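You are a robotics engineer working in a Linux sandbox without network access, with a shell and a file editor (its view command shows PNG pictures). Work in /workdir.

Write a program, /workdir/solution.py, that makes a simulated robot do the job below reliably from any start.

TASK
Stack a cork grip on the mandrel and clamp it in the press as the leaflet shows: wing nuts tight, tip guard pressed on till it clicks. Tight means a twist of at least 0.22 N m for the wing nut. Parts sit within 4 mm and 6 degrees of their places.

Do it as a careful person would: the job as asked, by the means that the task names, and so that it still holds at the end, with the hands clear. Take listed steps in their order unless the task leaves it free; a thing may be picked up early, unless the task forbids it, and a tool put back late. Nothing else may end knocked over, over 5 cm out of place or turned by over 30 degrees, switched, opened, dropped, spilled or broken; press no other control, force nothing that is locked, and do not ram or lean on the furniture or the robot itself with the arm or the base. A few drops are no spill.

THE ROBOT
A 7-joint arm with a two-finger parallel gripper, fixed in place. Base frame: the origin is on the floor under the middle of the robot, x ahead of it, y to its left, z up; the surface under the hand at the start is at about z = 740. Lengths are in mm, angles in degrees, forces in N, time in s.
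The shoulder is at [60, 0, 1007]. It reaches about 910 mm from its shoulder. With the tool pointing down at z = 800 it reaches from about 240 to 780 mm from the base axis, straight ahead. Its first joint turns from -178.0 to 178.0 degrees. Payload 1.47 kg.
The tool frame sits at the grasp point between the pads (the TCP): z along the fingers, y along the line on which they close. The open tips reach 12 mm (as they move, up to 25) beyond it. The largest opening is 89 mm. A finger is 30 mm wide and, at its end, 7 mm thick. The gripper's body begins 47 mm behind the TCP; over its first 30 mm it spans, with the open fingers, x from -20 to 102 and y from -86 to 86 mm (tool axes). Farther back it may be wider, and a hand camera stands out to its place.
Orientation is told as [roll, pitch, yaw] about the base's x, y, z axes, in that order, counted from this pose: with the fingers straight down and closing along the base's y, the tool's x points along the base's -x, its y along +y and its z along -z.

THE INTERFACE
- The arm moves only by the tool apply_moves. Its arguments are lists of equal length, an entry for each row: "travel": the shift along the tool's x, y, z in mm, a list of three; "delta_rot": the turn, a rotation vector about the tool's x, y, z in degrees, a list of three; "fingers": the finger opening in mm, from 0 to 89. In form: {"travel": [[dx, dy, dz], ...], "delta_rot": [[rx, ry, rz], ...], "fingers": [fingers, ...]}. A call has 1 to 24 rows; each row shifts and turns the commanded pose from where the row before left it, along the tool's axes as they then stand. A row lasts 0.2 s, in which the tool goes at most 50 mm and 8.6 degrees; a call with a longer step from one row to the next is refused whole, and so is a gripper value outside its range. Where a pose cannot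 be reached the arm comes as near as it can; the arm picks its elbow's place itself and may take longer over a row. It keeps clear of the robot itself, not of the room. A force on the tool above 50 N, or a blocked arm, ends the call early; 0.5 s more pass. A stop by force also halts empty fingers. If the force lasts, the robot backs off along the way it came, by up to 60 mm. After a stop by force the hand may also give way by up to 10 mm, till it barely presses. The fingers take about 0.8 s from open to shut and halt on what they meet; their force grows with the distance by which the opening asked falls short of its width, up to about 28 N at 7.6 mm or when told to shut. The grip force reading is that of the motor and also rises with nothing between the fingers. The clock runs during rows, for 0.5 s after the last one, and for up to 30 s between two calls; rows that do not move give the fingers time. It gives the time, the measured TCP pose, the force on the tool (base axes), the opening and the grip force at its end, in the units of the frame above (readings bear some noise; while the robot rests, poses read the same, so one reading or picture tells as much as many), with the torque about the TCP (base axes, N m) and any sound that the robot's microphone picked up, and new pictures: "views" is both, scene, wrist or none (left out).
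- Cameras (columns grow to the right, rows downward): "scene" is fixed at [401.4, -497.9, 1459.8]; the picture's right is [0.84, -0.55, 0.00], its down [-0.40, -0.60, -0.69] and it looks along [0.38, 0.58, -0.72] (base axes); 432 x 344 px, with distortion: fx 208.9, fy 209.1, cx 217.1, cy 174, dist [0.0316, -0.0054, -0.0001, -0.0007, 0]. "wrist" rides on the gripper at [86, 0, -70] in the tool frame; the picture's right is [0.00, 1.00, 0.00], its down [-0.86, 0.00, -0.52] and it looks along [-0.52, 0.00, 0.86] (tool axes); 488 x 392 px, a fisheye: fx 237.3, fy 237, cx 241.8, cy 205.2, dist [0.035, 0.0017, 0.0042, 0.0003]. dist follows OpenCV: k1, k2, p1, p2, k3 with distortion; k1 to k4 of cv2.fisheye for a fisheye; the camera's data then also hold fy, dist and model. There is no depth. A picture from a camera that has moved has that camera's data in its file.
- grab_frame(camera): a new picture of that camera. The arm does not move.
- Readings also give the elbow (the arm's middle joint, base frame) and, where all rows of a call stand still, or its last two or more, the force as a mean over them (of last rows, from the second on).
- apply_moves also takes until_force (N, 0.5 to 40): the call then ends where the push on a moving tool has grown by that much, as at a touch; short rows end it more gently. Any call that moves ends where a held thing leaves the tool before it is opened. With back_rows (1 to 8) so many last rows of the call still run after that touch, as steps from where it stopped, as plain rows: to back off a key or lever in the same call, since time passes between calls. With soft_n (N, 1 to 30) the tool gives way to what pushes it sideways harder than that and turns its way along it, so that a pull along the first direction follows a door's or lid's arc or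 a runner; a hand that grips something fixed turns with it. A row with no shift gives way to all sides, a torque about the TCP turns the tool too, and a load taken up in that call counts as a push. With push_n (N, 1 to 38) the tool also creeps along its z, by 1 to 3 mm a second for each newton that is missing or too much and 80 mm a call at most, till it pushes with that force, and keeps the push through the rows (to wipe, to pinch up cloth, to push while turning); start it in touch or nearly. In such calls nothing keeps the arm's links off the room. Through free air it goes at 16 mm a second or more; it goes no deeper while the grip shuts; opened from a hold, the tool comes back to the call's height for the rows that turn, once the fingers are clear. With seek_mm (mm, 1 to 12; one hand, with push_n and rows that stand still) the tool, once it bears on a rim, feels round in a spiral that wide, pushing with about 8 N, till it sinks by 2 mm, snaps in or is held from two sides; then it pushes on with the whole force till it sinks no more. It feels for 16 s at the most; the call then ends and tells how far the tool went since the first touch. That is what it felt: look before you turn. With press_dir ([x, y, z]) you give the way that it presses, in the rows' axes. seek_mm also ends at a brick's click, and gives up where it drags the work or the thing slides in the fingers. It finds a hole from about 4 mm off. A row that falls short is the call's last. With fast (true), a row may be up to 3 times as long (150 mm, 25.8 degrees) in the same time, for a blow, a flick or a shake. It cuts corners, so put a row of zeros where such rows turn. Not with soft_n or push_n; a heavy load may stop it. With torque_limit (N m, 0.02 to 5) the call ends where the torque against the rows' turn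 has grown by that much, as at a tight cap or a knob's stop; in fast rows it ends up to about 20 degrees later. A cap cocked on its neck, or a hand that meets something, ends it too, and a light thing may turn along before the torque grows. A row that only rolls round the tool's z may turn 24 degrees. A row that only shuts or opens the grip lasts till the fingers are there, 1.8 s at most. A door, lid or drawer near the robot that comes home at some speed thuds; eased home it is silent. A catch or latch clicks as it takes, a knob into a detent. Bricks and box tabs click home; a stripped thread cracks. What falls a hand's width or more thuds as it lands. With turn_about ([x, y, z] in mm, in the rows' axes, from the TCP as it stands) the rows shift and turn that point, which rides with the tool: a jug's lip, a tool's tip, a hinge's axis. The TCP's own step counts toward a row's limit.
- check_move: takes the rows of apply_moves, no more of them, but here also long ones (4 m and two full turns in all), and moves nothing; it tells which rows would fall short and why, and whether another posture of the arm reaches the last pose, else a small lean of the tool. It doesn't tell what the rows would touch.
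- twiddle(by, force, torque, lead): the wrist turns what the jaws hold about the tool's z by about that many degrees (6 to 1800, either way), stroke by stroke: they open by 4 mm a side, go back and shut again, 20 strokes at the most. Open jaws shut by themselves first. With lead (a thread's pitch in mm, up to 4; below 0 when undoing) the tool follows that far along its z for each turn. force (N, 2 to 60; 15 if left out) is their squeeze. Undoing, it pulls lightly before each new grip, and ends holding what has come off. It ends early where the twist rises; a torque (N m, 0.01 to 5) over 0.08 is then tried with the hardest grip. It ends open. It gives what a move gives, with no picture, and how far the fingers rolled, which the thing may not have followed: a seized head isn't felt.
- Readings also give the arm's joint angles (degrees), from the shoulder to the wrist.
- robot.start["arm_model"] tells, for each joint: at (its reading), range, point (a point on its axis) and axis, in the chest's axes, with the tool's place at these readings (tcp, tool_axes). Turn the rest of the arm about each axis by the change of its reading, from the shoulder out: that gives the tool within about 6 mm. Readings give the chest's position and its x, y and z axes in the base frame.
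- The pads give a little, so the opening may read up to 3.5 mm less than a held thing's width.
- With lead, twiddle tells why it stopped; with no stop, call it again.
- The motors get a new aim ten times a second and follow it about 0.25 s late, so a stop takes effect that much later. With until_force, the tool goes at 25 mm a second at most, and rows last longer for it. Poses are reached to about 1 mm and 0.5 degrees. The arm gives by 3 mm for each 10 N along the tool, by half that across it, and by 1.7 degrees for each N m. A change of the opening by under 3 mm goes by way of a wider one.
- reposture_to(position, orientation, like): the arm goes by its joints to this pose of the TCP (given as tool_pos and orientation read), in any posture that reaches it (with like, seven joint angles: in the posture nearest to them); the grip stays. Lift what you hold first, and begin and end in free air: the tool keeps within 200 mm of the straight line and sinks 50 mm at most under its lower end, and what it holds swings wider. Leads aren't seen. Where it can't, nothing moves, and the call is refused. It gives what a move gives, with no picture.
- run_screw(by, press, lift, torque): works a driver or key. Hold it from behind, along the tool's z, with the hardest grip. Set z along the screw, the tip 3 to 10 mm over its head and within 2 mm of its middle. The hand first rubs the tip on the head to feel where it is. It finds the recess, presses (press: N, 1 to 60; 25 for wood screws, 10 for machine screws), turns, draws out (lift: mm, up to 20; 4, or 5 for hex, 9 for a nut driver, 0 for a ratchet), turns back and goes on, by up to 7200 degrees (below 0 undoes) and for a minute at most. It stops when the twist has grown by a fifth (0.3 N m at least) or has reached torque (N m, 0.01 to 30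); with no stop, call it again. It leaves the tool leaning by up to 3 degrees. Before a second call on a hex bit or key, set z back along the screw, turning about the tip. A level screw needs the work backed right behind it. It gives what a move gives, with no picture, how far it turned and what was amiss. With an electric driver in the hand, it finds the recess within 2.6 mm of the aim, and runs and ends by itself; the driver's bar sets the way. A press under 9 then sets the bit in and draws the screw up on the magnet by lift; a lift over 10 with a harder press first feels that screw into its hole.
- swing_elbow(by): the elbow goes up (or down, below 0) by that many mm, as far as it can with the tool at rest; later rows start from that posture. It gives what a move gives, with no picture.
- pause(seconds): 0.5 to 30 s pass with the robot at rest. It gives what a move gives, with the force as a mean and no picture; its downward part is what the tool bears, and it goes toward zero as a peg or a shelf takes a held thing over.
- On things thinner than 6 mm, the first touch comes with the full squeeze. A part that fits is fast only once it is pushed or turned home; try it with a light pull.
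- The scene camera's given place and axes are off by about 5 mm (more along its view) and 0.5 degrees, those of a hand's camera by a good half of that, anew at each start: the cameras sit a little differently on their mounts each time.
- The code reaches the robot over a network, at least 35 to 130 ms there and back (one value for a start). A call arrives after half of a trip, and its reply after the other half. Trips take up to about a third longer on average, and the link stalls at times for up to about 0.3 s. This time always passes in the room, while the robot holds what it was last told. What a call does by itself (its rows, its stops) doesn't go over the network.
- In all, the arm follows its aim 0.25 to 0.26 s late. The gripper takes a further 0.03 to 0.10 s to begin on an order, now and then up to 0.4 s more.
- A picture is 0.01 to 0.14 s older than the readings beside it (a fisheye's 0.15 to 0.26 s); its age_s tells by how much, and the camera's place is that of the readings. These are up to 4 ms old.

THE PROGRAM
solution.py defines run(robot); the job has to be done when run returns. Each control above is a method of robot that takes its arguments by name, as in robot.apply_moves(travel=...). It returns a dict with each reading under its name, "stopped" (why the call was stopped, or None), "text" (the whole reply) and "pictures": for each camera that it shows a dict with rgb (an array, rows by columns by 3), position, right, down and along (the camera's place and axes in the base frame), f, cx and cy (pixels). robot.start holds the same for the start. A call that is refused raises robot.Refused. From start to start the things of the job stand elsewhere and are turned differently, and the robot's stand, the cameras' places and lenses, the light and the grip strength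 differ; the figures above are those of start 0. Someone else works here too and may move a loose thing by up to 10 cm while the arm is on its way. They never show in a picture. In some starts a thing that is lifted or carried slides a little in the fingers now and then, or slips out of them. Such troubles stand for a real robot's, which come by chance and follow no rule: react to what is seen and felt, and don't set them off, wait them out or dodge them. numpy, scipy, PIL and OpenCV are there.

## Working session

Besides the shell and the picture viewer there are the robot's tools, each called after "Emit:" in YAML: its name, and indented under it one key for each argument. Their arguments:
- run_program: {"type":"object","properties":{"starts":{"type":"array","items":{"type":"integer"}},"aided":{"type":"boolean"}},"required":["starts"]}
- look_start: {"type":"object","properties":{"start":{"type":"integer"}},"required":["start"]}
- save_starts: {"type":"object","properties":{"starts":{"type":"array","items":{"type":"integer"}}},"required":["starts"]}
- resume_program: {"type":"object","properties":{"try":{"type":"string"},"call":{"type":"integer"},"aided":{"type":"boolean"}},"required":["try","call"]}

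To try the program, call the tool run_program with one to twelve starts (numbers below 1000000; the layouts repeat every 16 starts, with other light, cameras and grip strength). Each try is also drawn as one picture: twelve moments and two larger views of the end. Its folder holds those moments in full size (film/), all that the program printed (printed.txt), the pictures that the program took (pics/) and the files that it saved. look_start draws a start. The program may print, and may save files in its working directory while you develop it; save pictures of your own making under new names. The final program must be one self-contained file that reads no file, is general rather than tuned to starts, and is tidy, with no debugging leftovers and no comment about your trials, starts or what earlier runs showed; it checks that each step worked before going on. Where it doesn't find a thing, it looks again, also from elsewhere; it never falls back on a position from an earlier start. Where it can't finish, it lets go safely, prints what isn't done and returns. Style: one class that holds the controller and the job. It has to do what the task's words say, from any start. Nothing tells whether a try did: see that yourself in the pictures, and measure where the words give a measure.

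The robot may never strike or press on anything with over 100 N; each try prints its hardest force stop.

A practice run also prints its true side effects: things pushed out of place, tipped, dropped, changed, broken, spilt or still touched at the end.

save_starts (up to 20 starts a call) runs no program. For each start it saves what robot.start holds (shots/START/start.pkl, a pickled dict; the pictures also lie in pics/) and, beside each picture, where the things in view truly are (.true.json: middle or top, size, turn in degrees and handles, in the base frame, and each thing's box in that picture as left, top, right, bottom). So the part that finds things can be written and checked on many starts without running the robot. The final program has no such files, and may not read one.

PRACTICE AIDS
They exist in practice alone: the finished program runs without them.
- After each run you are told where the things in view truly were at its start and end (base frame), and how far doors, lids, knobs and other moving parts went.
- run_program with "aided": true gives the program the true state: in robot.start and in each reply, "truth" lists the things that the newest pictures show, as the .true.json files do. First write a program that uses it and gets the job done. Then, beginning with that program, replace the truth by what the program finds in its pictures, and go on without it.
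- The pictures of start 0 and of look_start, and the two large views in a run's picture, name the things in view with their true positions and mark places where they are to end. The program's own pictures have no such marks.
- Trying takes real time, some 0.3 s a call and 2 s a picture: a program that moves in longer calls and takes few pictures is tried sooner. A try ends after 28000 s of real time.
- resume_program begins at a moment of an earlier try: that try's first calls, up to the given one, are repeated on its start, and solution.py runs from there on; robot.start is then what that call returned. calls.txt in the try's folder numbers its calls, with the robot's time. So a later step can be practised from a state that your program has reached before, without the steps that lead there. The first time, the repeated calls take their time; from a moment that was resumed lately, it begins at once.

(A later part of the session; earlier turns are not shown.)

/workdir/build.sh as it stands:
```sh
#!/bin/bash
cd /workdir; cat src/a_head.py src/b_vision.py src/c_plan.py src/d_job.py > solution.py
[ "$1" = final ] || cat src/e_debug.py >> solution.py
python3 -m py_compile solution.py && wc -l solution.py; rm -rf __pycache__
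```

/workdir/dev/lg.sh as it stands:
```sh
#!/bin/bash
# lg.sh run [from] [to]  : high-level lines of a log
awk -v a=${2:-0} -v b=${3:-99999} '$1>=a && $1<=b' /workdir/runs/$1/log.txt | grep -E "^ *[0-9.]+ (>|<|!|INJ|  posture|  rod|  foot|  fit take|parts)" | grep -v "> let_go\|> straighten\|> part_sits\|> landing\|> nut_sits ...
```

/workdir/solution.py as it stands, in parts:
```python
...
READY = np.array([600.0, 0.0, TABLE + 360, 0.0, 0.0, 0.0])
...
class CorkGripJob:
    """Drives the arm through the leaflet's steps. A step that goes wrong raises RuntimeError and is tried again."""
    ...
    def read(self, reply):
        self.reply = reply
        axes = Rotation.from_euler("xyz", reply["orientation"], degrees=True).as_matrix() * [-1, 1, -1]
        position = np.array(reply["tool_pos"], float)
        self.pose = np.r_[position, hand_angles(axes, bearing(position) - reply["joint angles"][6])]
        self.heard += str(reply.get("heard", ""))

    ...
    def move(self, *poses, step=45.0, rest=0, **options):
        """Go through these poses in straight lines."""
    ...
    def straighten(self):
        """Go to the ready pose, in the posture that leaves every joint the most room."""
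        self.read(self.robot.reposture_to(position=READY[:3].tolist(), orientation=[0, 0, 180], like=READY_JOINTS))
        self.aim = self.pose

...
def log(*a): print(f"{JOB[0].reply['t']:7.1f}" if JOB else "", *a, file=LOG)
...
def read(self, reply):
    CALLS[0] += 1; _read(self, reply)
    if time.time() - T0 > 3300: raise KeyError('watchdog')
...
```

```bash
cd /workdir && awk '$1>=42 && $1<=135' runs/040_start5/log.txt | cut -c1-220 | sed 's/  */ /g' | head -70
```

```text
 42.4 stand_mandrel 15 [ 726.9 98.4 1012.6 7.8 20. -0.2] err [ 0.3 -1.7 0.1 -0. -0. -0.2] F [-0.7, 0.6, -0.3] Tz 0.01 gap 40.3 j [21, 25, -16] 
 45.6 stand_mandrel 13 [727.8 100.8 952.8 7.6 20. -0.1] err [ 1.2 0.7 0.3 -0.2 -0. -0.1] F [-0.1, 0.7, -0.5] Tz -0.01 gap 40.3 j [21, 28, -15] 
 46.4 stand_mandrel 1 [726.4 99.7 952.4 8.1 20.1 -0.1] err [-0.2 -0.4 -0.1 0.3 0.1 -0.1] F [-0.6, -0.6, 0.0] Tz -0.03 gap 40.3 j [21, 27, -15] 
 47.8 stand_mandrel 1 [726.4 99.7 952.5 8.1 20.1 -0.1] err [-0.2 -0.3 0. 0.2 0.1 -0.1] F [0.5, 0.7, 0.6] Tz 0.0 gap 5.9 j [21, 27, -15] 
 49.2 move_mandrel 4 [725.6 100.8 982.4 8.1 20. -0.2] err [-1. 0.8 -0.1 0.2 -0. -0.2] F [-0.7, 0.7, 0.4] Tz -0.02 gap 5.9 j [21, 26, -15] foot [728.3 100.5 774.9] 
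 52.0 INJECTED DROP mandrel 7 10 [ 597.5 -69.2 1003.6 7.9 20.1 0.4]
 53.2 move_mandrel 1 [ 597.5 -69.3 1003.2 7.9 20. 0.4] err [ 0. -0.1 -0.4 0. -0.1 0. ] F [-0.4, 0.9, 0.0] Tz 0.0 gap 0.3 j [10, 0, -19] 
 53.2 > let_go real 69
 54.5 let_go 1 [ 597.5 -69.3 1003.2 7.9 20. 0.4] err [ 0. -0.1 -0.3 0. -0.1 0. ] F [-0.2, -0.8, 0.2] Tz 0.02 gap 40.0 j [10, 0, -19] 
 55.3 let_go 1 [ 597. -70.3 1009.1 7.9 20. 0.4] err [-0.5 -1.1 -0.9 -0. -0.1 0. ] F [0.8, -0.5, -0.3] Tz -0.01 gap 40.0 j [10, -1, -19] 
 55.3 > survey real 71
 57.1 survey 5 [ 427.4 65.6 1029.5 8.8 15.3 -0.5] err [ 2.7 -1.7 -0.5 -0.2 0.3 -0.5] F [0.3, 0.1, 0.2] Tz -0.07 gap 88.7 j [16, -33, -4] 
 58.3 survey 3 [ 425.3 68. 1030. 9.3 14.8 -0.1] err [ 0.6 0.7 0. 0.3 -0.2 -0.1] F [0.1, -0.3, -0.1] Tz -0.01 gap 88.7 j [16, -33, -4] 
 60.7 survey 9 [ 372.9 -209.1 1028.8 -29. 14.6 0.1] err [-3.2 -0.6 -1.2 -0. -0.4 0.1] F [0.5, 0.3, -0.4] Tz -0.05 gap 88.7 j [-8, -34, -22] 
 63.1 survey 9 [ 652.7 -222.5 1029.5 -19.1 24. 0.2] err [ 0.3 2.1 -0.5 -0.1 -0. 0.2] F [0.1, 0.6, -0.9] Tz 0.03 gap 88.7 j [0, 14, -23] 
 65.8 survey 10 [ 712.7 109.2 1030.2 9.2 26.2 -0.2] err [ 1.6 -3.4 0.2 0.2 0.2 -0.2] F [0.5, -0.3, -0.4] Tz -0.03 gap 88.7 j [19, 18, -11] 
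 68.4 survey 10 [ 550.4 419.6 1028.4 36.9 23.9 -0.1] err [-0.7 4.3 -1.6 -0.1 -0.1 -0.1] F [0.4, 0.4, -0.4] Tz -0.03 gap 88.7 j [38, 16, 3] 
 70.8 survey 9 [ 294.6 316.5 1027. 47. 15. -0.1] err [ 1.3 2. -3. 0. -0. -0.1] F [0.6, -0.2, 0.4] Tz -0.02 gap 88.7 j [46, -28, 7] 
 73.5 survey 10 [ 558.5 155.9 1002.7 99.9 10.2 0.2] err [-1.5 -1.1 2.7 -0.1 0.2 0.2] F [0.0, 0.5, -0.2] Tz 0.0 gap 88.7 j [38, 9, -27] 
 77.3 survey 16 [600.1 25.8 998.8 0.1 -0. -0.1] err [ 0.1 -1.2 -1.2 0.1 -0. -0.1] F [-0.6, -0.4, 0.5] Tz 0.01 gap 88.7 j [38, 16, -41] 
 81.2 survey 16 [ 560.4 -103.7 1000.3 -100. 9.9 0.1] err [ 0.4 -0.7 0.3 0. -0.1 0.1] F [-1.0, -0.4, 0.1] Tz 0.02 gap 88.7 j [46, 12, -59] 
 81.2 rod (np.float64(90.1), -119, array([ 652.8, -164.7, 743.2]), 0.66)
 81.2 > look_closely ('guard', array([ 658.2, -111.3, 740. ])) real 114
 91.7 near_views 4 [ 658.4 -109.7 1011.9 -124.8 25.1 0. ] err [ 0.2 1.6 1.9 -0.2 0.1 0. ] F [-0.8, -0.5, 0.2] Tz -0.01 gap 70.2 j [20, 52, -52] 
 93.7 near_views 7 [ 655.2 -113.6 798.9 -124.6 25. -0.1] err [-3. -2.3 -1.1 -0. -0. -0.1] F [-0.4, 1.0, -1.1] Tz 0.0 gap 70.2 j [27, 59, -49] 
 95.6 near_views 6 [ 655.6 -114.9 1008.5 -124.5 25. -0.1] err [-0.2 -1.8 -1.5 0.1 0. -0. ] F [0.2, 0.2, -0.6] Tz -0.02 gap 69.4 j [21, 50, -52] 
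 98.2 near_views 10 [ 677.5 -132.2 1012.9 -54.5 -0. -0.1] err [ 1.9 3.6 2.9 0.1 -0. -0.1] F [0.7, 0.3, 0.4] Tz 0.0 gap 70.0 j [9, 38, -36] 
 100.2 near_views 7 [ 676.6 -134.2 800.2 -54.7 -0. -0.1] err [ 1. 1.6 0.2 -0.1 -0. -0.1] F [-0.1, 0.1, 0.9] Tz -0.02 gap 70.0 j [11, 47, -32] 
 102.2 near_views 6 [ 677.6 -135.8 1008.1 -54.7 0.1 -0.1] err [ 1.2 -1.3 -1.9 -0. 0.1 -0. ] F [0.5, 0.1, -0.7] Tz -0.01 gap 70.0 j [8, 38, -34] 
 105.4 near_views 13 [ 680.9 -91.7 1012.3 35.3 0.1 -0.2] err [-1.7 2.2 2.3 -0.1 0.1 -0.2] F [-0.7, 0.1, 0.8] Tz 0.0 gap 70.0 j [4, 34, -20] 
 107.5 near_views 7 [684.2 -94.6 802. 35.6 0.1 -0.2] err [ 1.6 -0.7 2. 0.2 0.1 -0.2] F [-0.6, 0.6, 0.0] Tz -0.01 gap 70.0 j [5, 43, -18] 
 107.5 posture 3 [ 658.2 -111.3 740. ] -> guard 0.0 0 [ 658.6 -111.2 749. ] s 0.85 true ([658.0, -111.0, 749.0], [740.0, 758.0], 131.0, 0)
 107.5 parts [ 2.1 -1.8 -5.8 -0. -0.3 0.2] bar 405 -162 0.83; red 536 -294 0.93; plain 710 209 0.74; red 589 -390 0.93; plain 498 84 0.76; long 735 -34 0.76; long 638 165 0.75; plain 674 -176 0.74; green 799 -84 0.72;
 107.5 > take ('mandrel', np.float64(90.1), array([ 626.6, -211.9, 764.5, 61. , 0. , 0. ]), 6, 20, 160, None, 113) real 133
 111.8 take 6 [ 680.9 -93.6 1011.8 35.6 0.1 0.1] err [-3. 0.9 1.8 0. 0. 0.3] F [-0.6, 1.0, 0.3] Tz -0.01 gap 70.0 j [3, 34, -19] 
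 113.3 take 4 [ 624.6 -209.8 1007.9 60.9 0.3 0.1] err [-2. 2.1 -2.1 -0.1 0.3 0.1] F [0.5, 0.9, 1.3] Tz 0.01 gap 20.3 j [-6, 27, -20] 
 115.1 take 6 [ 625.6 -209.2 834.5 61.2 -0.4 -0.1] err [-1. 2.7 0. 0.2 -0.4 -0.1] F [-0.1, 0.0, 0.1] Tz -0.01 gap 20.3 j [-6, 35, -17] 
 115.1 fit take mandrel [704.2 -71.3 743.3] d [-0.4 0.6 0. ] [-0. 0. 0.1] s 0.67 true ([653.0, -164.0, 743.0], [739.0, 747.0], 151.0, 90)
 116.7 take 1 [ 627.3 -212.1 797.1 61.2 0.1 -0.1] err [ 0.5 -0.8 4.6 0.1 0.1 -0.1] F [0.1, 0.5, -0.3] Tz -0.02 gap 20.3 j [-6, 39, -18] 
 118.9 take 6 [ 631.3 -214.5 765.3 60.7 0.1 0. ] err [ 4.5 -3.2 0.8 -0.4 0.1 0. ] F [0.0, -0.7, 0.5] Tz -0.01 gap 20.3 j [-7, 43, -17] stopped in row 6: the force on the tool changed by as much as wa
 119.7 take 1 [ 626.1 -212.6 765.3 61.2 -0. -0.1] err [-0.7 -1.3 0.8 0.1 -0. -0.1] F [0.4, -0.1, 2.5] Tz 0.0 gap 20.3 j [-7, 42, -17] 
 120.9 take 1 [ 625.7 -212.3 765. 61.2 -0. 0. ] err [-0.9 -0.6 0.3 0.1 -0. 0. ] F [-0.3, 0.3, 3.4] Tz 0.02 gap 6.1 j [-7, 42, -17] 
 122.8 take 6 [ 624.9 -212.7 1005.9 61.2 -0. 0.1] err [-1.9 -1.4 -4.1 0.1 -0. 0.1] F [-1.0, -0.5, -1.1] Tz -0.01 gap 6.1 j [-7, 27, -18] foot [702.6 -71.3 984.2] 
 122.8 > put_down real 148
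 122.8 > landing real 148
 122.8 < landing [ 370.9 -417.5 761.9 58.4 -0.1 0. ]
 126.3 put_down 13 [ 370.9 -417.7 809.8 58.4 -0.2 0. ] err [-0. -0.2 2.9 -0. -0.1 0. ] F [0.6, -0.7, -0.7] Tz 0.0 gap 6.1 j [-27, 24, -28] foot [ 455.4 -280.3 787.5] 
 130.3 put_down 20 [ 371.7 -416.5 765.1 58.3 -0.1 0. ] err [ 0.8 1. 15.2 -0.1 -0. 0. ] F [-0.1, 0.8, 0.7] Tz 0.06 gap 6.1 j [-29, 30, -25] foot [ 456.5 -279.2 743.1] stopped in row 17: the force on th
 132.1 release 1 [ 372.4 -416.1 765.3 58.4 -0. 0. ] err [0.7 0.4 0.2 0.1 0.1 0. ] F [0.1, 1.5, 2.5] Tz 0.01 gap 16.8 j [-29, 30, -25] 
 132.1 > survey real 159
 134.1 survey 7 [ 368.4 -413.5 1008.5 58.3 -0.1 -0.1] err [-3.3 3. -1.5 -0. -0. -0.1] F [-0.5, 0.9, 0.3] Tz 0.0 gap 16.8 j [-25, 9, -30] 
```

View /workdir/runs/040_start5/film.png

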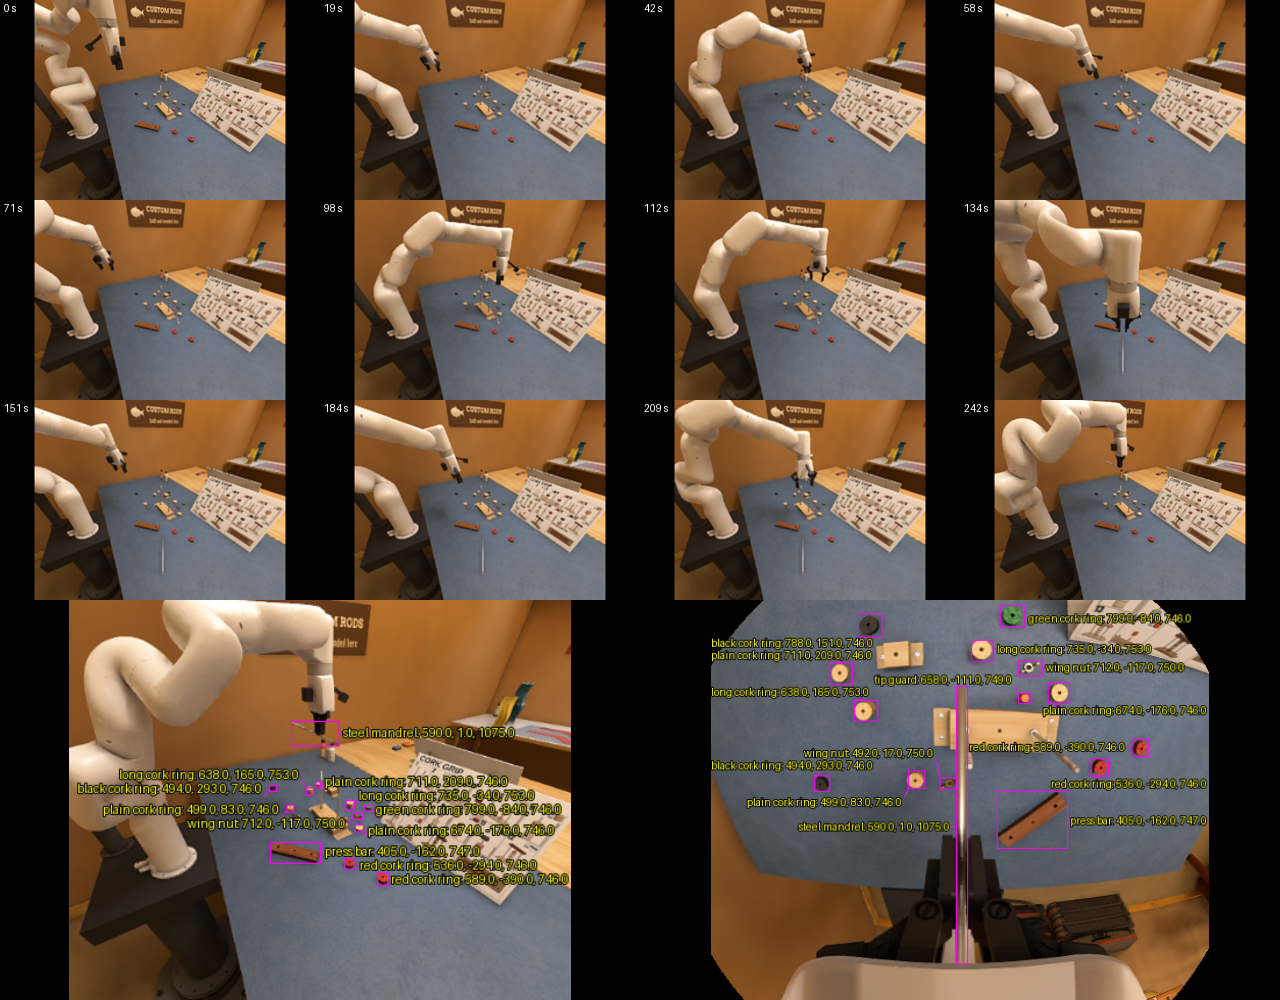

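```bash
cd /workdir && awk '$1>=155' runs/040_start5/log.txt | cut -c1-200 | sed 's/  */ /g' | grep -v " survey [0-9]"| head -50; grep -n "reposture" runs/040_start5/calls.txt
```

```text
 161.4 rod None
 161.4 parts [ 2.1 -1.8 -5.8 -0. -0.3 0.2] bar 405 -162 0.84; long 638 165 0.76; plain 498 83 0.77; plain 710 209 0.76; red 536 -293 0.93; plain 674 -176 0.76; red 589 -390 0.94; long 735 -34 0.75;
 173.2 stand_mandrel 15 [ 726.7 99.7 1013.5 7.7 20. 0. ] err [ 0.1 -0.4 1. -0.1 0. 0. ] F [0.5, 0.2, 1.1] Tz 0.04 gap 40.1 j [13, 24, -6] 
 176.4 stand_mandrel 13 [726.6 99. 953. 7.6 20. 0.1] err [-0. -1.1 0.5 -0.2 0. 0.1] F [0.7, 0.3, 0.1] Tz -0.01 gap 40.1 j [13, 27, -6] 
 177.3 stand_mandrel 1 [726.6 98.9 952.3 8.1 20. 0.1] err [-0. -1.2 -0.2 0.3 -0. 0.1] F [-0.7, 0.1, -0.1] Tz 0.0 gap 40.1 j [13, 27, -5] 
 178.5 stand_mandrel 1 [726.6 98.9 952.2 8.1 20. 0.1] err [-0. -0.8 -0.3 0.2 -0. 0.1] F [-0.4, -0.1, -0.9] Tz -0.04 gap 0.4 j [13, 27, -5] 
 179.7 stand_mandrel 1 [726.6 98.9 952.2 8.1 20. 0.1] err [-0. -0.8 -0.3 0.2 -0. 0.1] F [0.2, 0.0, 0.6] Tz 0.0 gap 40.3 j [13, 27, -5] 
 179.7 > let_go real 211
 180.7 let_go 2 [ 726.2 99.2 1011.5 8.1 20. 0.1] err [-0.4 -0.5 1.5 0.2 -0. 0.1] F [0.1, 0.3, -0.7] Tz -0.04 gap 40.3 j [13, 24, -5] 
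 181.6 let_go 1 [ 726.7 100.3 1009.5 8.1 19.9 0.1] err [ 0.1 0.6 -0.5 0.2 -0.1 0.1] F [0.0, -1.0, 0.3] Tz -0.03 gap 40.3 j [13, 25, -5] 
 181.6 > survey real 213
 209.4 rod (np.float64(90.8), -122, array([ 400.6, -370.8, 744.5]), 0.66)
 209.4 parts [ 2.1 -1.8 -5.8 -0. -0.3 0.2] bar 405 -162 0.84; plain 710 209 0.77; plain 498 83 0.77; plain 674 -176 0.75; long 638 165 0.76; red 536 -294 0.92; red 589 -390 0.93; long 735 -34 0.75;
 209.4 > take ('mandrel', np.float64(90.8), array([ 400.1, -371.7, 769. , 58.3, 29. , 0. ]), 6, 20, 105, np.float64(-61.8), 17) real 245
 222.8 take 22 [ 401.5 -372.2 1007.5 58. 29.3 0.2] err [ 1.4 -0.5 -2.5 -0.3 0.3 0.2] F [-0.4, -1.0, 0.9] Tz 0.02 gap 20.2 j [62, -66, -80] 
 224.6 take 6 [ 400.6 -374.3 838. 58.5 29.1 0.1] err [ 0.5 -2.6 -1. 0.2 0.1 0.1] F [-0.8, 0.9, 0.7] Tz -0.02 gap 20.2 j [60, -76, -94] 
 224.6 fit take mandrel [ 455.1 -281.3 746.1] d [-0.6 -1.2 0. ] [-0. -0. 0.1] s 0.66 true ([401.0, -370.0, 743.0], [739.0, 747.0], 148.0, 90)
 225.5 take 1 [ 398.8 -373.7 796.8 58.7 28.7 -0.2] err [-0.3 -1.3 -0.2 0.3 -0.3 -0.2] F [0.5, 0.7, -1.2] Tz -0.02 gap 20.2 j [60, -79, -98] 
 227.3 take 6 [ 396.1 -371.1 769.5 58.6 28.7 -0.2] err [-3. 1.3 0.5 0.2 -0.3 -0.2] F [-0.1, -0.2, 0.2] Tz 0.02 gap 20.2 j [60, -81, -100] 
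 228.1 take 1 [ 397.2 -371.7 769.6 58.6 28.7 -0.2] err [-1.9 0.7 0.6 0.2 -0.3 -0.2] F [0.4, 0.3, -1.2] Tz 0.01 gap 20.2 j [60, -81, -100] 
 229.4 take 1 [ 397.1 -371.7 769.6 58.6 28.7 -0.2] err [-1.4 0.5 0.4 0.1 -0.2 -0.1] F [-0.6, -0.3, 0.4] Tz 0.03 gap 6.1 j [60, -81, -100] 
 231.3 take 6 [ 396.3 -373.2 1010.1 58.3 29.1 0.1] err [-2.8 -0.8 0.1 -0.1 0.1 0.1] F [0.9, -0.7, -0.2] Tz -0.05 gap 6.1 j [62, -66, -80] foot [ 452.7 -281.6 987.3] 
 234.1 raise_mandrel 10 [ 603.2 -3.8 1100.5 0. 0.2 -0.1] err [ 3.2 -3.8 0.5 0. 0.2 -0.1] F [0.3, 0.3, -0.2] Tz -0.01 gap 6.1 j [129, -28, -109] foot [ 686.4 -3.9 1028.6] 
 234.1 > straighten real 261
 234.1 > let_go real 261
 234.1 > put_down real 261
 234.1 > landing real 261
 234.1 < landing [418.8 86.9 765.1 -92.8 27.9 -0. ]
 235.1 put_down 1 [ 600.8 1.1 1100.1 0.1 0.2 -0.1] err [ 0.8 1.1 0.1 0.1 0.2 -0.1] F [0.1, -0.3, -0.9] Tz 0.03 gap 6.1 j [129, -28, -108] foot [ 684. 1.1 1028.2] 
 235.1 > straighten real 262
 235.1 > let_go real 263
 235.1 > put_down real 263
 235.1 > landing real 263
 235.1 < landing [418.8 86.9 765.1 -92.8 27.9 -0. ]
 236.2 put_down 1 [ 600. 1.7 1100.7 -0.4 -0.2 0.2] err [ 0. 1.7 0.7 -0.4 -0.2 0.2] F [1.3, 0.3, -0.3] Tz 0.04 gap 6.1 j [129, -28, -109] foot [ 682.7 1.4 1028.2] 
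 236.2 > straighten real 264
 236.2 > let_go real 265
 236.2 > put_down real 265
 236.2 > landing real 265
 236.2 < landing [418.8 86.9 765.1 -92.8 27.9 -0. ]
 237.2 put_down 1 [ 600.7 2.4 1099.7 0.1 -0.2 0.2] err [ 0.7 2.4 -0.3 0.1 -0.2 0.2] F [0.5, 1.0, 0.0] Tz 0.02 gap 6.1 j [130, -28, -108] foot [ 683.4 2.8 1027.2] 
 237.2 > straighten real 266
 237.2 > let_go real 267
 237.2 > put_down real 267
 237.2 > landing real 267
 237.2 < landing [418.8 86.9 765.1 -92.8 27.9 -0. ]
 238.3 put_down 1 [ 599.8 0.9 1099.4 0.1 -0.2 0.2] err [-0.2 0.9 -0.6 0.1 -0.2 0.2] F [-0.7, 0.1, 0.8] Tz 0.0 gap 6.1 j [129, -28, -108] foot [ 682.5 1.3 1026.9] 
 238.3 > straighten real 268
 238.3 ! attempt gave up at: mandrel
 238.3 > let_go real 268
1:1 3.2 s reposture_to
```

```bash
cd /workdir && grep -l swing_elbow -r exp dev src* runs/*/solution.py | head; python3 - <<'P'
import re,glob,numpy as np
for pat in ('03[1-5]','038','039','040'):
    out=[]
    for f in sorted(glob.glob(f'/workdir/runs/{pat}_*/log.txt')):
        s=open(f).read(); J=np.array([list(map(int,m.split(','))) for m in re.findall(r' j \[(.*?)\]',s)])
        if len(J): out.append(f"{f.split('start')[1][:-8]}:{abs(J[:,2]).max()}/{J[:,1].min()}/{s.count('> straighten')}")
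    print(pat,*out)
P
```

```text
03[1-5] 24:59/-34/1 27:79/-35/2 36:68/-34/2 38:41/-34/1 4:124/-42/2 5:93/-60/3 7:118/-47/3 9:87/-40/2
038 105:117/-52/2 107:59/-33/1 110:94/-36/3 114:94/-45/1
039 0:135/-44/8 1:125/-74/7 2:117/-43/7 3:114/-46/6
040 10:116/-91/5 11:73/-36/4 4:118/-40/8 5:109/-81/9 6:83/-38/3 7:79/-38/5 8:117/-52/9 9:119/-62/9
```

```bash
cd /workdir && cat > exp/elbow.py <<'P'

def run(robot):
    j = CorkGripJob(robot); JOB.append(j)
    def show(n): print(n, 't', j.reply['t'], j.pose.round(), [round(a) for a in j.reply['joint angles']], np.round(j.reply['elbow']), j.reply['stopped'] or '')
    def swing(by=300):
        try: j.read(robot.swing_elbow(by=by)); show('  swung'); j.aim = j.pose
        except robot.Refused as e: print('  refused', e)
    def go(*p): j.move(np.array(p, float)); show('at')
    def wind():
        go(293, 313, 1030, 47, 15, 0); go(560, 157, 1030, 100, 10, 0); go(600, 27, 1030, 0, 0, 0); go(560, -103, 1030, -100, 10, 0); go(400, -372, 1010, 58, 29, 0)
    def st(n):
        try: j.straighten(); show('  straight ' + n); return True
        except robot.Refused as e: print('  refused', n, e)
    j.straighten(); wind(); swing(); print(j.reply['text']); swing(); j.move(READY); show('ready'); st('a')
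    wind(); j.move(READY); show('ready')
    if not st('b'):
        swing(); go(520, 0, 1030, 0, 0, 0)
        if not st('c'):
            go(400, 0, 1030, 0, 0, 0); swing(); swing(); go(600, 0, 1030, 0, 0, 0); st('d')
    go(293, 313, 1030, 47, 15, 0); go(560, 157, 1030, 100, 10, 0); swing(); go(600, 27, 1030, 0, 0, 0); swing(); go(560, -103, 1030, -100, 10, 0); swing(); go(400, -372, 1010, 58, 29, 0); swing()
    go(510, -166, 1010, -150, 0, 0); swing(); go(510, -166, 1010, 130, 0, 0); swing(); go(700, 0, 1010, 0, 0, 0); swing()
P
./build.sh && cat exp/elbow.py >> solution.py
```

```text
1505 solution.py
```

Emit:
run_program:
  starts: [5]

```text
start 5: the program ran to its end; ended at 100 s after 34 calls; force stops 0; side effects: none; picture: runs/041_start5/film.png
truly, at the start (base frame, mm): steel mandrel middle [731.0, 98.0, 851.0], turned 90.0 degrees; black cork ring middle [494.0, 293.0, 746.0], turned 136.0 degrees; red cork ring middle [589.0, -390.0, 746.0], turned -65.0 degrees; plain cork ring middle [711.0, 209.0, 746.0], turned 126.0 degrees; plain cork ring middle [674.0, -176.0, 746.0], turned -110.0 degrees; long cork ring middle [638.0, 165.0, 753.0], turned 15.0 degrees; green cork ring middle [799.0, -84.0, 746.0], turned 0.0 degrees; long cork ring middle [735.0, -34.0, 753.0], turned -71.0 degrees; plain cork ring middle [499.0, 83.0, 746.0], turned -154.0 degrees; red cork ring middle [536.0, -294.0, 746.0], turned -171.0 degrees; black cork ring middle [788.0, 151.0, 746.0], turned -66.0 degrees; press bar middle [405.0, -162.0, 747.0], turned 133.0 degrees; wing nut middle [492.0, 17.0, 750.0], turned 110.0 degrees; wing nut middle [712.0, -117.0, 750.0], turned -58.0 degrees
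truly, at the end (base frame, mm): steel mandrel middle [731.0, 98.0, 851.0], turned 90.0 degrees; black cork ring middle [494.0, 293.0, 746.0], turned 136.0 degrees; red cork ring middle [589.0, -390.0, 746.0], turned -65.0 degrees; plain cork ring middle [711.0, 209.0, 746.0], turned 126.0 degrees; plain cork ring middle [674.0, -176.0, 746.0], turned -110.0 degrees; long cork ring middle [638.0, 165.0, 753.0], turned 15.0 degrees; green cork ring middle [799.0, -84.0, 746.0], turned 0.0 degrees; long cork ring middle [735.0, -34.0, 753.0], turned -71.0 degrees; plain cork ring middle [499.0, 83.0, 746.0], turned -154.0 degrees; red cork ring middle [536.0, -294.0, 746.0], turned -171.0 degrees; black cork ring middle [788.0, 151.0, 746.0], turned -66.0 degrees; press bar middle [405.0, -162.0, 747.0], turned 133.0 degrees; wing nut middle [492.0, 17.0, 750.0], turned 110.0 degrees; wing nut middle [712.0, -117.0, 750.0], turned -58.0 degrees; tip guard middle [663.0, -114.0, 749.0], turned 137.0 degrees
[108, -15, -166, 93, 22, 86, -120] [ 112. -116. 1275.] 
ready t 27.0 [ 602.   -1. 1098.   -0.    0.    0.] [134, -23, -119, 77, -20, 91, 13] [ 189.  -64. 1264.] 
  straight a t 31.2 [ 599.    0. 1100.   -0.   -0.    0.] [0, 13, -1, 78, 0, 88, 0] [ 180.   -2. 1280.] 
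at t 33.9 [ 290.  311. 1030.   47.   15.   -0.] [27, -32, 23, 138, 14, 57, -5] [ -54.  -37. 1280.] 
at t 36.1 [ 560.  158. 1027.  100.   10.    0.] [20, 9, -7, 97, 12, 74, -91] [ 152.   27. 1291.] 
at t 39.5 [ 601.   26. 1032.   -0.   -0.   -0.] [18, 13, -17, 91, 4, 77, 0] [ 174.   21. 1282.] 
at t 42.9 [ 559. -103. 1029. -100.   10.    0.] [17, 7, -26, 100, -7, 74, 93] [ 145.    4. 1291.] 
at t 47.9 [ 402. -372. 1012.   58.   29.   -0.] [61, -44, -96, 94, -15, 83, -92] [   8. -203. 1216.] 
ready t 50.5 [ 602.   -5. 1098.   -1.   -0.   -0.] [42, 22, -56, 77, 18, 91, -12] [ 188.   61. 1267.] 
  straight b t 52.5 [ 600.    0. 1100.   -0.   -0.   -0.] [0, 14, 0, 78, 0, 89, 0] [ 178.    2. 1279.] 
at t 55.9 [ 298.  311. 1031.   47.   15.   -0.] [27, -32, 22, 138, 14, 57, -5] [ -48.  -32. 1284.] 
at t 58.9 [ 554.  161. 1029.  100.   10.    0.] [20, 7, -6, 98, 11, 74, -90] [ 143.   23. 1289.] 
  swung t 59.9 [ 554.  161. 1029.  100.   10.    0.] [20, 7, -6, 98, 11, 74, -90] [ 143.   23. 1289.] 
at t 63.4 [ 601.   25. 1028.    0.   -0.    0.] [17, 13, -16, 91, 4, 76, 0] [ 176.   22. 1279.] 
  swung t 64.3 [ 601.   25. 1029.    0.   -0.    0.] [17, 13, -16, 91, 4, 76, 0] [ 176.   22. 1279.] 
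at t 67.8 [ 560. -102. 1030. -100.   10.   -0.] [17, 7, -25, 99, -7, 75, 94] [ 149.    3. 1296.] 
  swung t 68.7 [ 560. -102. 1030. -100.   10.   -0.] [17, 7, -25, 99, -7, 75, 94] [ 149.    2. 1294.] 
at t 73.8 [ 399. -374. 1008.   58.   29.   -0.] [60, -45, -96, 94, -16, 83, -92] [   2. -210. 1212.] 
  swung t 75.7 [ 399. -374. 1009.   58.   29.   -0.] [105, -16, -163, 93, 22, 86, -120] [ 108. -120. 1274.] 
at t 82.7 [ 511. -166. 1009. -150.   -0.    0.] [59, 36, -98, 107, 36, 81, 102] [ 191.  118. 1248.] 
  swung t 84.0 [ 511. -166. 1009. -150.   -0.    0.] [64, 12, -89, 109, 12, 71, 120] [ 136.   29. 1292.] 
at t 93.0 [ 513. -165. 1010.  130.   -0.    0.] [37, 2, -58, 109, 1, 70, -151] [ 117.  -14. 1301.] 
  swung t 93.9 [ 513. -165. 1010.  130.   -0.    0.] [37, 2, -58, 109, 1, 70, -151] [ 117.  -14. 1301.] 
at t 98.9 [ 699.   -2. 1009.    0.   -0.    0.] [30, 49, -61, 57, 41, 93, -18] [ 291.   76. 1180.] 
  swung t 100.2 [ 699.   -2. 1008.    0.   -0.    0.] [19, 40, -34, 59, 21, 87, -10] [ 277.   41. 1202.]
```

```bash
cd /workdir && W=190 dev/lg.sh 040_start7 600 900 | grep -v "feel_in\|_sits" | sed 's/parts.*\(guard[^;]*\).*/parts \1/; s/parts \[.*/parts -/' | head -20;  echo; W=190 dev/lg.sh 040_start8 200 900 | grep -v "feel_in\|_sits\| parts" | head -20; echo; W=190 dev/lg.sh 040_start9 | grep -v "_sits\| parts"
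```

```text
 602.0 posture 4 [468.5 135.9 740. ] -> red 90.0 64 [467.5 134.4 755.6] s 0.52 true ([511.0, 158.0, 746.0], [740.0, 753.0], 82.0, 0)
 602.0 parts -
 636.9 > look_closely ('red', ([468.1, 136. , 740. ]))
 665.4 posture 4 [468.1 136. 740. ] -> red 90.0 65 [467.5 134.6 755.6] s 0.51 true ([511.0, 158.0, 746.0], [740.0, 753.0], 82.0, 0)
 665.4 parts -
 697.5 > look_closely ('red', ([469.9, 123. , 740. ]))
 726.2 posture 4 [469.9 123. 740. ] -> red 90.0 87 [478.3 129.8 755.6] s 0.50 true ([511.0, 158.0, 746.0], [740.0, 753.0], 82.0, 0)
 726.2 parts -
 761.9 > look_closely ('red', ([468.7, 135.8, 740. ]))
 790.3 posture 4 [468.7 135.8 740. ] -> red 90.0 65 [468.3 134.4 755.6] s 0.51 true ([511.0, 158.0, 746.0], [740.0, 753.0], 82.0, 0)
 790.3 parts -
 821.8 > look_closely ('red', ([468.5, 136. , 740. ]))
 848.7 posture 4 [468.5 136. 740. ] -> red 90.0 149 [471.5 135.7 755.6] s 0.52 true ([511.0, 158.0, 746.0], [740.0, 753.0], 82.0, 0)
 848.7 parts -
 848.7 ! attempt gave up at: guard

 215.7 > attempt nut
 215.7 > take ('nut', (0.0), ([ 445.5, -194.9, 766.6, 37.8, 0. , 0. ]), 16, 30, 0, 0, 2)
 220.0 fit take nut [ 445.1 -195.1 740. ] d [-0.3 -0.2 0. ] [ 0. 0. -0.2] s 0.87 true ([445.0, -195.0, 750.0], [740.0, 760.0], -142.0, 0)
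 228.8 INJECTED DROP nut 2 8 [ 542.3 -15.7 1006.9 13.7 -0.3 0. ]
 258.7 > look_closely ('nut', ([505.5, -80.3, 740. ]))
 287.5 posture 4 [505.5 -80.3 740. ] -> nut 0.0 0 [505.6 -81.3 745. ] s 0.84 true ([505.0, -81.0, 750.0], [740.0, 760.0], -157.0, 0)
 287.5 > take ('nut', (0.0), ([505.1, -81.8, 769.5, 51.3, -14. , 0. ]), 16, 30, 0, -14, 26)
 297.4 fit take nut [505.6 -81.5 740. ] d [ 0.1 -0.3 0. ] [ 0. 0. -3.6] s 0.83 true ([505.0, -81.0, 750.0], [740.0, 760.0], -157.0, 0)
 305.9 INJECTED DROP nut 2 7 [ 573.5 39.9 1010.3 13.5 -13.7 -0.1]
 335.8 > look_closely ('long', ([491.3, -47.3, 740. ]))
 372.5 posture 4 [491.3 -47.3 740. ] -> long 0.0 0 [491. -47.8 752.7] s 0.77 true ([491.0, -48.0, 753.0], [740.0, 765.0], 56.0, 0)
 372.5 > look_closely ('nut', ([416.7, -2.5, 740. ]))
 407.5 posture 4 [416.7 -2.5 740. ] -> nut 120.0 115 [416.5 -4.3 749.3] s 0.81 true ([415.0, -1.0, 746.0], [734.0, 758.0], 26.0, 120)
 407.5 > take ('nut', (120.0), ([408.2, 13.3, 766.8, -64.7, 55. , 0. ]), 39, 53, 14, (-35.0), 64)
 421.6 fit take nut [418.1 -7.6 751.8] d [ 0. -0.7 0. ] [-0. 0. 0.4] s 0.85 true ([415.0, -1.0, 746.0], [734.0, 758.0], 26.0, 120)
 428.0 < landing [414.3 5.5 763.1 -87.2 -35. 0. ]
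 467.3 > look_closely ('nut', ([413.6, 17.9, 740. ]))
 495.7 posture 4 [413.6 17.9 740. ] -> nut 0.0 0 [413.6 17.8 745. ] s 0.82 true ([413.0, 18.0, 750.0], [740.0, 760.0], 1.0, 0)
 495.7 > take ('nut', (0.0), ([413.6, 17.8, 766.6, 1.8, 0. , 0. ]), 16, 30, 0, 0, 0)
 506.7 fit take nut [413.2 17.9 740. ] d [-0.4 0.1 0. ] [ 0. 0. -0.4] s 0.86 true ([413.0, 18.0, 750.0], [740.0, 760.0], 1.0, 0)

 29.2 > attempt mandrel
 50.7 INJECTED DROP mandrel 1 10 [ 694.1 77.1 1003.4 11.8 19.9 0.1]
 79.4 rod ((91.2), -99, ([711.6, 25. , 745.3]), 0.78)
 79.4 > take ('mandrel', (91.2), ([709.8, 13.6, 767.3, 80.8, 55. , 0. ]), 6, 14, 105, (-36.2), 75)
 98.5 fit take mandrel [728.6 128.5 747.5] d [ 0.2 -1. 0. ] [-0. -0. 0.3] s 0.72 true ([712.0, 24.0, 746.0], [739.0, 752.0], 179.0, 91)
 113.8 foot [ 1.4 -1.7 0. ] true ([720.0, 143.0, 885.0], [779.0, 991.0], 141.0, 0)
 113.8 > feel_in [729.7 150.5 770. ] 129.86566110769928 10 4
 126.7 < feel_in False
 127.9 foot [-0.5 0.6 0. ] true ([720.0, 147.0, 886.0], [780.0, 992.0], 141.0, 0)
 127.9 > feel_in [729.7 150.5 770. ] 129.86566110769928 10 6
 144.2 < feel_in False
 145.4 foot [-1.2 1.4 0. ] true ([720.0, 146.0, 886.0], [780.0, 992.0], 141.0, 1)
 145.4 > feel_in [729.7 150.5 770. ] 129.86566110769928 10 9
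 169.5 < feel_in False
 170.7 foot [-2.4 2.9 0. ] true ([720.0, 146.0, 887.0], [781.0, 993.0], 141.0, 2)
 170.7 > feel_in [729.7 150.5 770. ] 129.86566110769928 10 12
 203.0 < feel_in False
 206.8 < landing [371.5 268.5 759.9 -68.9 54. -0. ]
 251.9 rod ((90.9), 111, ([373.5, 259.2, 744.7]), 0.75)
 251.9 > look_closely ('nut', ([340.3, 348.8, 740. ]))
 289.2 posture 4 [340.3 348.8 740. ] -> nut 90.0 -158 [340.4 345.4 747.8] s 0.46 true ([570.0, 171.0, 750.0], [740.0, 760.0], -53.0, 0)
 324.4 rod ((91.0), 111, ([373.2, 259.7, 744.8]), 0.77)
 324.4 > take ('mandrel', (91.0), ([372.8, 260.7, 769.3, -68.8, 29. , 0. ]), 6, 20, 105, (-62.0), 17)
 342.3 fit take mandrel [408.9 161.2 746.6] d [ 2.4 -1.2 0. ] [ 0. 0. -0.8] s 0.74 true ([374.0, 258.0, 743.0], [739.0, 746.0], 21.0, 90)
 387.6 rod ((89.5), -68, ([516.5, 41.6, 743.8]), 0.76)
 387.6 > take ('mandrel', (89.5), ([516.9, 40.7, 768.6, 111.9, 29. , 0. ]), 6, 20, 105, (-60.5), 91)
 404.6 fit take mandrel [478.8 139.4 743. ] d [ 1.4 -1.2 0. ] [-0. -0. -0.6] s 0.73 true ([517.0, 41.0, 743.0], [739.0, 746.0], 22.0, 90)
 426.4 foot [ 1.4 -1.7 0. ] true ([722.0, 142.0, 884.0], [778.0, 990.0], -38.0, 0)
 426.4 > feel_in [729.7 150.5 770. ] 129.86566110769928 10 4
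 430.6 < feel_in True
 453.1 foot [0. 0. 0.] true ([600.0, -7.0, 881.0], [775.0, 987.0], -38.0, 1)
 453.1 > feel_in [599.7 -19.7 765. ] 11.638364385232082 10 4
 457.2 < feel_in True
 464.0 > attempt long
 464.0 > take ('long', (0.0), ([491. , 196.2, 769.5, 21.8, 0. , 0. ]), 31.5, 45.5, 12.7, 0, 0)
 467.7 fit take long [490.1 194.5 740. ] d [-0.9 -1.7 0. ] [0. 0. 0.] s 0.93 true ([491.0, 195.0, 753.0], [740.0, 765.0], -9.0, 0)
 477.2 > feel_in [603. -19.4 955. ] -0.13433889230071827 9 3
 481.2 < feel_in True
 486.7 > attempt nut
 486.7 > take ('nut', (0.0), ([ 434.6, -443.5, 766.6, -41. , 0. , 0. ]), 16, 30, 0, 0, 0)
 491.3 fit take nut [ 433. -443.3 740. ] d [-1.7 0.2 0. ] [ 0. 0. -1.6] s 0.93 true ([434.0, -444.0, 750.0], [740.0, 760.0], 137.0, 0)
 500.8 INJECTED DROP nut 6 12 [ 561.3 -82.6 1011.3 -11. -0. 0. ]
 538.8 > take ('nut', (0.0), ([569.2, 171.1, 766.6, -52.3, 0. , 0. ]), 16, 30, 0, 0, 3)
 543.6 fit take nut [569.1 171.8 740. ] d [-0. 0.6 0. ] [ 0. 0. -0.3] s 0.95 true ([570.0, 171.0, 750.0], [740.0, 760.0], -53.0, 0)
 552.8 INJECTED DROP nut 1 7 [ 585.8 96.3 1012.6 -22.9 -0.3 0.1]
 581.4 > look_closely ('nut', ([553.4, 141.7, 740. ]))
 608.8 posture 4 [553.4 141.7 740. ] -> nut 120.0 154 [555.7 141.5 749.3] s 0.85 true ([552.0, 143.0, 746.0], [734.0, 758.0], -116.0, 120)
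 620.2 > take ('nut', (120.0), ([538.2, 150.2, 766.8, -26.3, 55. , 0. ]), 39, 53, 14, (-35.0), 64)
 624.8 fit take nut [558.4 139.8 751.8] d [ 0.4 -1.2 0. ] [-0. -0. -0.2] s 0.94 true ([552.0, 143.0, 746.0], [734.0, 758.0], -116.0, 120)
 630.9 ! take the fingers closed to 0 mm at the nut part
 666.7 > look_closely ('nut', ([561.7, 143.1, 740. ]))
 693.6 posture 4 [561.7 143.1 740. ] -> nut 120.0 149 [563.6 141.8 749.3] s 0.83 true ([560.0, 144.0, 746.0], [734.0, 758.0], -122.0, 120)
 706.3 > take ('nut', (120.0), ([546.9, 151.9, 766.8, -31. , 55. , 0. ]), 39, 53, 14, (-35.0), 64)
 711.1 fit take nut [566. 139.8 751.8] d [ 0.5 -1.2 0. ] [-0. -0. -0.9] s 0.93 true ([560.0, 144.0, 746.0], [734.0, 758.0], -122.0, 120)
 716.6 ! take the fingers closed to 0 mm at the nut part
 753.6 > look_closely ('nut', ([579.1, 147.3, 740. ]))
 780.7 posture 4 [579.1 147.3 740. ] -> nut 120.0 119 [577.9 142.9 749.3] s 0.80 true ([576.0, 147.0, 746.0], [734.0, 758.0], -152.0, 120)
 792.0 > take ('nut', (120.0), ([568.5, 160. , 766.8, -61.4, 55. , 0. ]), 39, 53, 14, (-35.0), 65)
 797.5 fit take nut [579.1 140. 751.8] d [ 0.4 -1.2 0. ] [-0. -0. -1.1] s 0.90 true ([576.0, 147.0, 746.0], [734.0, 758.0], -152.0, 120)
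 803.9 ! take the fingers closed to 0 mm at the nut part
 838.6 > look_closely ('nut', ([578.6, 130.1, 740. ]))
 866.4 posture 4 [578.6 130.1 740. ] -> nut 120.0 155 [579. 129.4 749.3] s 0.72 true ([575.0, 132.0, 748.0], [734.0, 761.0], -121.0, 90)
 877.7 > take ('nut', (120.0), ([561.4, 137.8, 766.8, -25.4, 55. , 0. ]), 39, 53, 14, (-35.0), 63)
 882.3 fit take nut [581.8 128. 751.8] d [ 0.1 -1.2 0. ] [ 0. -0. -1.2] s 0.77 true ([575.0, 132.0, 748.0], [734.0, 761.0], -121.0, 90)
 889.1 ! take the fingers closed to 10 mm at the nut part
 923.0 > look_closely ('nut', ([590.7, 140. , 740. ]))
 950.5 posture 4 [590.7 140. 740. ] -> nut 120.0 146 [590.4 140.3 749.3] s 0.72 true ([587.0, 143.0, 748.0], [734.0, 761.0], -127.0, 90)
 961.8 > take ('nut', (120.0), ([574.3, 151.3, 766.8, -34.4, 55. , 0. ]), 39, 53, 14, (-35.0), 64)
 966.7 fit take nut [593. 138.5 751.8] d [ 0. -1.2 0. ] [ 0. -0. -1.1] s 0.79 true ([587.0, 143.0, 748.0], [734.0, 761.0], -127.0, 90)
 972.4 < landing [573.9 184.5 764. 17.8 -35. 0. ]
 973.6 ! put_down the nut left the fingers
 973.6 ! attempt gave up at: nut
```

```bash
cd /workdir && W=190 dev/lg.sh 040_start11 0 260| grep -v "_sits\| parts"; echo;  W=190 dev/lg.sh 040_start10 | grep -v "feel_in\|_sits\| parts"
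```

```text
 29.4 > attempt mandrel
 51.0 INJECTED DROP mandrel 2 10 [ 681.9 1.8 1002.1 7.9 20.1 -0.2]
 80.3 rod ((90.3), -104, ([687.2, -42.4, 743.6]), 0.74)
 80.3 > take ('mandrel', (90.3), ([681.8, -64.1, 767.8, 75.9, 45. , 0. ]), 6, 20, 120, (-45.3), 68)
 99.3 fit take mandrel [712.9 59.4 744.1] d [ 0.2 -0.9 0. ] [ 0. 0. -0.3] s 0.74 true ([686.0, -44.0, 743.0], [739.0, 746.0], 166.0, 90)
 115.2 foot [ 2.4 -2.8 0. ] true ([720.0, 94.0, 888.0], [782.0, 994.0], 141.0, 1)
 115.2 > feel_in [729.7 100.7 770. ] 129.98996167514048 10 4
 119.4 < feel_in True
 169.6 rod ((89.2), -136, ([ 698.3, -122.4, 744.5]), 0.77)
 169.6 > take ('mandrel', (89.2), ([ 686.8, -133.6, 769.1, 44.3, 29. , 0. ]), 6, 20, 120, (-60.2), 54)
 185.3 fit take mandrel [772.7 -48.6 743. ] d [-0.9 -1.2 0. ] [ 0. -0. 0.2] s 0.74 true ([697.0, -123.0, 745.0], [739.0, 750.0], -44.0, 89)
 202.1 foot [ 0.6 -0.7 0. ] true ([722.0, 94.0, 887.0], [781.0, 993.0], 95.0, 0)
 202.1 > feel_in [729.7 100.7 770. ] 129.98996167514048 10 4
 206.3 < feel_in True
 231.5 foot [0.3 0. 0. ] true ([595.0, -59.0, 880.0], [774.0, 986.0], 95.0, 2)
 231.5 > feel_in [599.5 -69.8 765. ] 7.868361772737004 10 4
 238.1 < feel_in True
 244.3 > attempt long
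 244.3 > take ('long', (0.0), ([586. , 245.7, 769.5, 22.7, 0. , 0. ]), 31.5, 45.5, 12.7, 0, 0)
 248.7 fit take long [586.3 244.7 740. ] d [ 0.2 -1. 0. ] [0. 0. 0.] s 0.88 true ([586.0, 246.0, 753.0], [740.0, 765.0], -139.0, 0)

 28.7 > attempt mandrel
 50.4 INJECTED DROP mandrel 5 10 [ 643.7 -119.9 1002.3 4.1 20.2 0.5]
 79.4 rod ((89.3), -95, ([ 655. , -140.1, 757.3]), 0.74)
 79.4 > take ('mandrel', (89.3), ([662.9, -54.4, 780.6, -95.3, 37. , 0. ]), 6, 14, 25, None, 144)
 92.7 fit take mandrel [664.3 -33.5 756. ] d [-0.5 1. 0. ] [-0. 0. 0.1] s 0.72 true ([655.0, -140.0, 756.0], [751.0, 760.0], 173.0, 90)
 99.1 < landing [412.6 40.9 765.1 92.8 36.3 0. ]
 147.2 rod ((90.2), 93, ([410. , 127. , 743.4]), 0.75)
 147.2 > take ('mandrel', (90.2), ([410. , 128.1, 768.6, -87.4, 29. , 0. ]), 6, 20, 105, (-61.2), 17)
 159.2 fit take mandrel [413.4 22.2 743.9] d [ 1.3 -1.2 0. ] [-0. -0. -0.3] s 0.70 true ([410.0, 127.0, 743.0], [739.0, 746.0], 2.0, 90)
 177.6 foot [ 0.8 -0.9 0. ] true ([721.0, 43.0, 884.0], [778.0, 991.0], 141.0, 1)
 208.2 foot [-0.4 -0. 0. ] true ([598.0, -109.0, 882.0], [776.0, 988.0], 142.0, 1)
 220.7 > attempt long
 220.7 > take ('long', (0.0), ([514.7, 15.7, 769.5, 1.7, 0. , 0. ]), 31.5, 45.5, 12.7, 0, 0)
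 224.0 fit take long [514.6 15.4 740. ] d [-0.1 -0.3 0. ] [0. 0. 0.] s 0.80 true ([515.0, 16.0, 753.0], [740.0, 765.0], 2.0, 0)
 242.4 > attempt nut
 242.4 > take ('nut', (0.0), ([590.6, 209.3, 766.6, -34.8, 0. , 0. ]), 16, 30, 0, 0, 2)
 246.4 fit take nut [591. 209.8 740. ] d [0.4 0.6 0. ] [0. 0. 0.4] s 0.88 true ([591.0, 210.0, 750.0], [740.0, 760.0], -35.0, 0)
 254.6 INJECTED DROP nut 3 6 [ 601. -60.9 1007. -0.1 -0.2 0.4]
 287.9 > look_closely ('nut', ([601.3, 41. , 740. ]))
 314.8 posture 4 [601.3 41. 740. ] -> nut 120.0 60 [600. 38.8 749.3] s 0.83 true ([602.0, 42.0, 746.0], [734.0, 758.0], -31.0, 120)
 314.8 > take ('nut', (0.0), ([ 578.2, -314.3, 766.6, 44.4, 0. , 0. ]), 16, 30, 0, 0, 3)
 324.3 fit take nut [ 577.7 -314.8 740. ] d [-0.5 -0.5 0. ] [0. 0. 0.1] s 0.89 true ([578.0, -314.0, 750.0], [740.0, 760.0], 44.0, 0)
 330.4 INJECTED DROP nut 2 6 [ 577.2 -315. 967.2 44.6 0.1 -0.2]
 331.5 ! take the nut left the fingers
 360.1 > look_closely ('nut', ([ 577.3, -315. , 740. ]))
 388.8 posture 4 [ 577.3 -315. 740. ] -> nut 0.0 0 [ 577.1 -315.4 745. ] s 0.88 true ([577.0, -315.0, 750.0], [740.0, 760.0], 44.0, 0)
 388.8 > look_closely ('nut', ([601.4, 40.4, 740. ]))
 425.3 posture 4 [601.4 40.4 740. ] -> nut 120.0 60 [599.8 38.8 749.3] s 0.82 true ([602.0, 42.0, 746.0], [734.0, 758.0], -31.0, 120)
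 425.3 > take ('nut', (0.0), ([ 577.1, -315.4, 766.6, 43. , 0. , 0. ]), 16, 30, 0, 0, 3)
 434.9 fit take nut [ 577.6 -316.3 740. ] d [ 0.6 -1. 0. ] [0. 0. 0.5] s 0.88 true ([577.0, -315.0, 750.0], [740.0, 760.0], 44.0, 0)
 458.9 > attempt nut
 458.9 > take ('nut', (120.0), ([ 609.7, 55.6, 766.8, -120.4, 55. , 0. ]), 39, 53, 14, (-35.0), 67)
 465.0 fit take nut [598.2 36. 751.8] d [ 0. -1.1 0. ] [-0. 0. 0.1] s 0.84 true ([602.0, 42.0, 746.0], [734.0, 758.0], -31.0, 120)
 470.4 ! take the nut left the fingers
 508.3 > look_closely ('nut', ([588.9, 27. , 740. ]))
 536.3 posture 4 [588.9 27. 740. ] -> nut 90.0 122 [589.1 27.3 747.8] s 0.70 true ([587.0, 31.0, 748.0], [734.0, 761.0], 28.0, 90)
 536.3 > take ('nut', (90.0), ([578.2, 44.9, 766.8, -58. , 55. , 0. ]), 39, 53, 14, (-35.0), 34)
 549.3 fit take nut [591.4 22.3 747.8] d [0.7 0.4 0. ] [ 0. -0. -1.2] s 0.84 true ([587.0, 31.0, 748.0], [734.0, 761.0], 28.0, 90)
 556.0 < landing [517.4 20.8 765.2 2.3 -35. 0. ]
 592.9 > look_closely ('nut', ([496.9, 17.9, 740. ]))
 619.5 posture 4 [496.9 17.9 740. ] -> nut 0.0 0 [497.2 18. 745. ] s 0.83 true ([497.0, 18.0, 750.0], [740.0, 760.0], 70.0, 0)
 619.5 > take ('nut', (0.0), ([497.2, 18. , 766.6, 70.5, 0. , 0. ]), 16, 30, 0, 0, 3)
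 628.2 fit take nut [497.3 18.1 740. ] d [0.1 0. 0. ] [ 0. 0. -0.4] s 0.92 true ([497.0, 18.0, 750.0], [740.0, 760.0], 70.0, 0)
 648.2 > attempt tightening
 648.2 > attempt guard
 648.2 > take ('guard', (0.0), ([ 504.8, -455.4, 769. , -42.1, 0. , 0. ]), 16.0, 30.0, 9.0, 0, 0)
 652.0 fit take guard [ 504.2 -454.6 740. ] d [-0.6 0.8 0. ] [0. 0. 0.] s 1.04 true ([504.0, -455.0, 749.0], [740.0, 758.0], -49.0, 0)
 662.7 INJECTED DROP guard 2 8 [ 550.4 -245.9 1016.3 -15.6 -0.1 -0.1]
 692.3 > look_closely ('guard', ([ 536.1, -328. , 740. ]))
 726.1 posture 4 [ 536.1 -328. 740. ] -> guard 0.0 0 [ 536.2 -328.1 749. ] s 0.92 true ([536.0, -328.0, 749.0], [740.0, 758.0], -57.0, 0)
 726.1 > take ('guard', (0.0), ([ 536.2, -328.1, 769. , -31.5, 0. , 0. ]), 16.0, 30.0, 9.0, 0, 0)
 736.5 fit take guard [ 535.8 -328.1 740. ] d [-0.4 -0. 0. ] [0. 0. 0.] s 1.05 true ([536.0, -328.0, 749.0], [740.0, 758.0], -57.0, 0)
```

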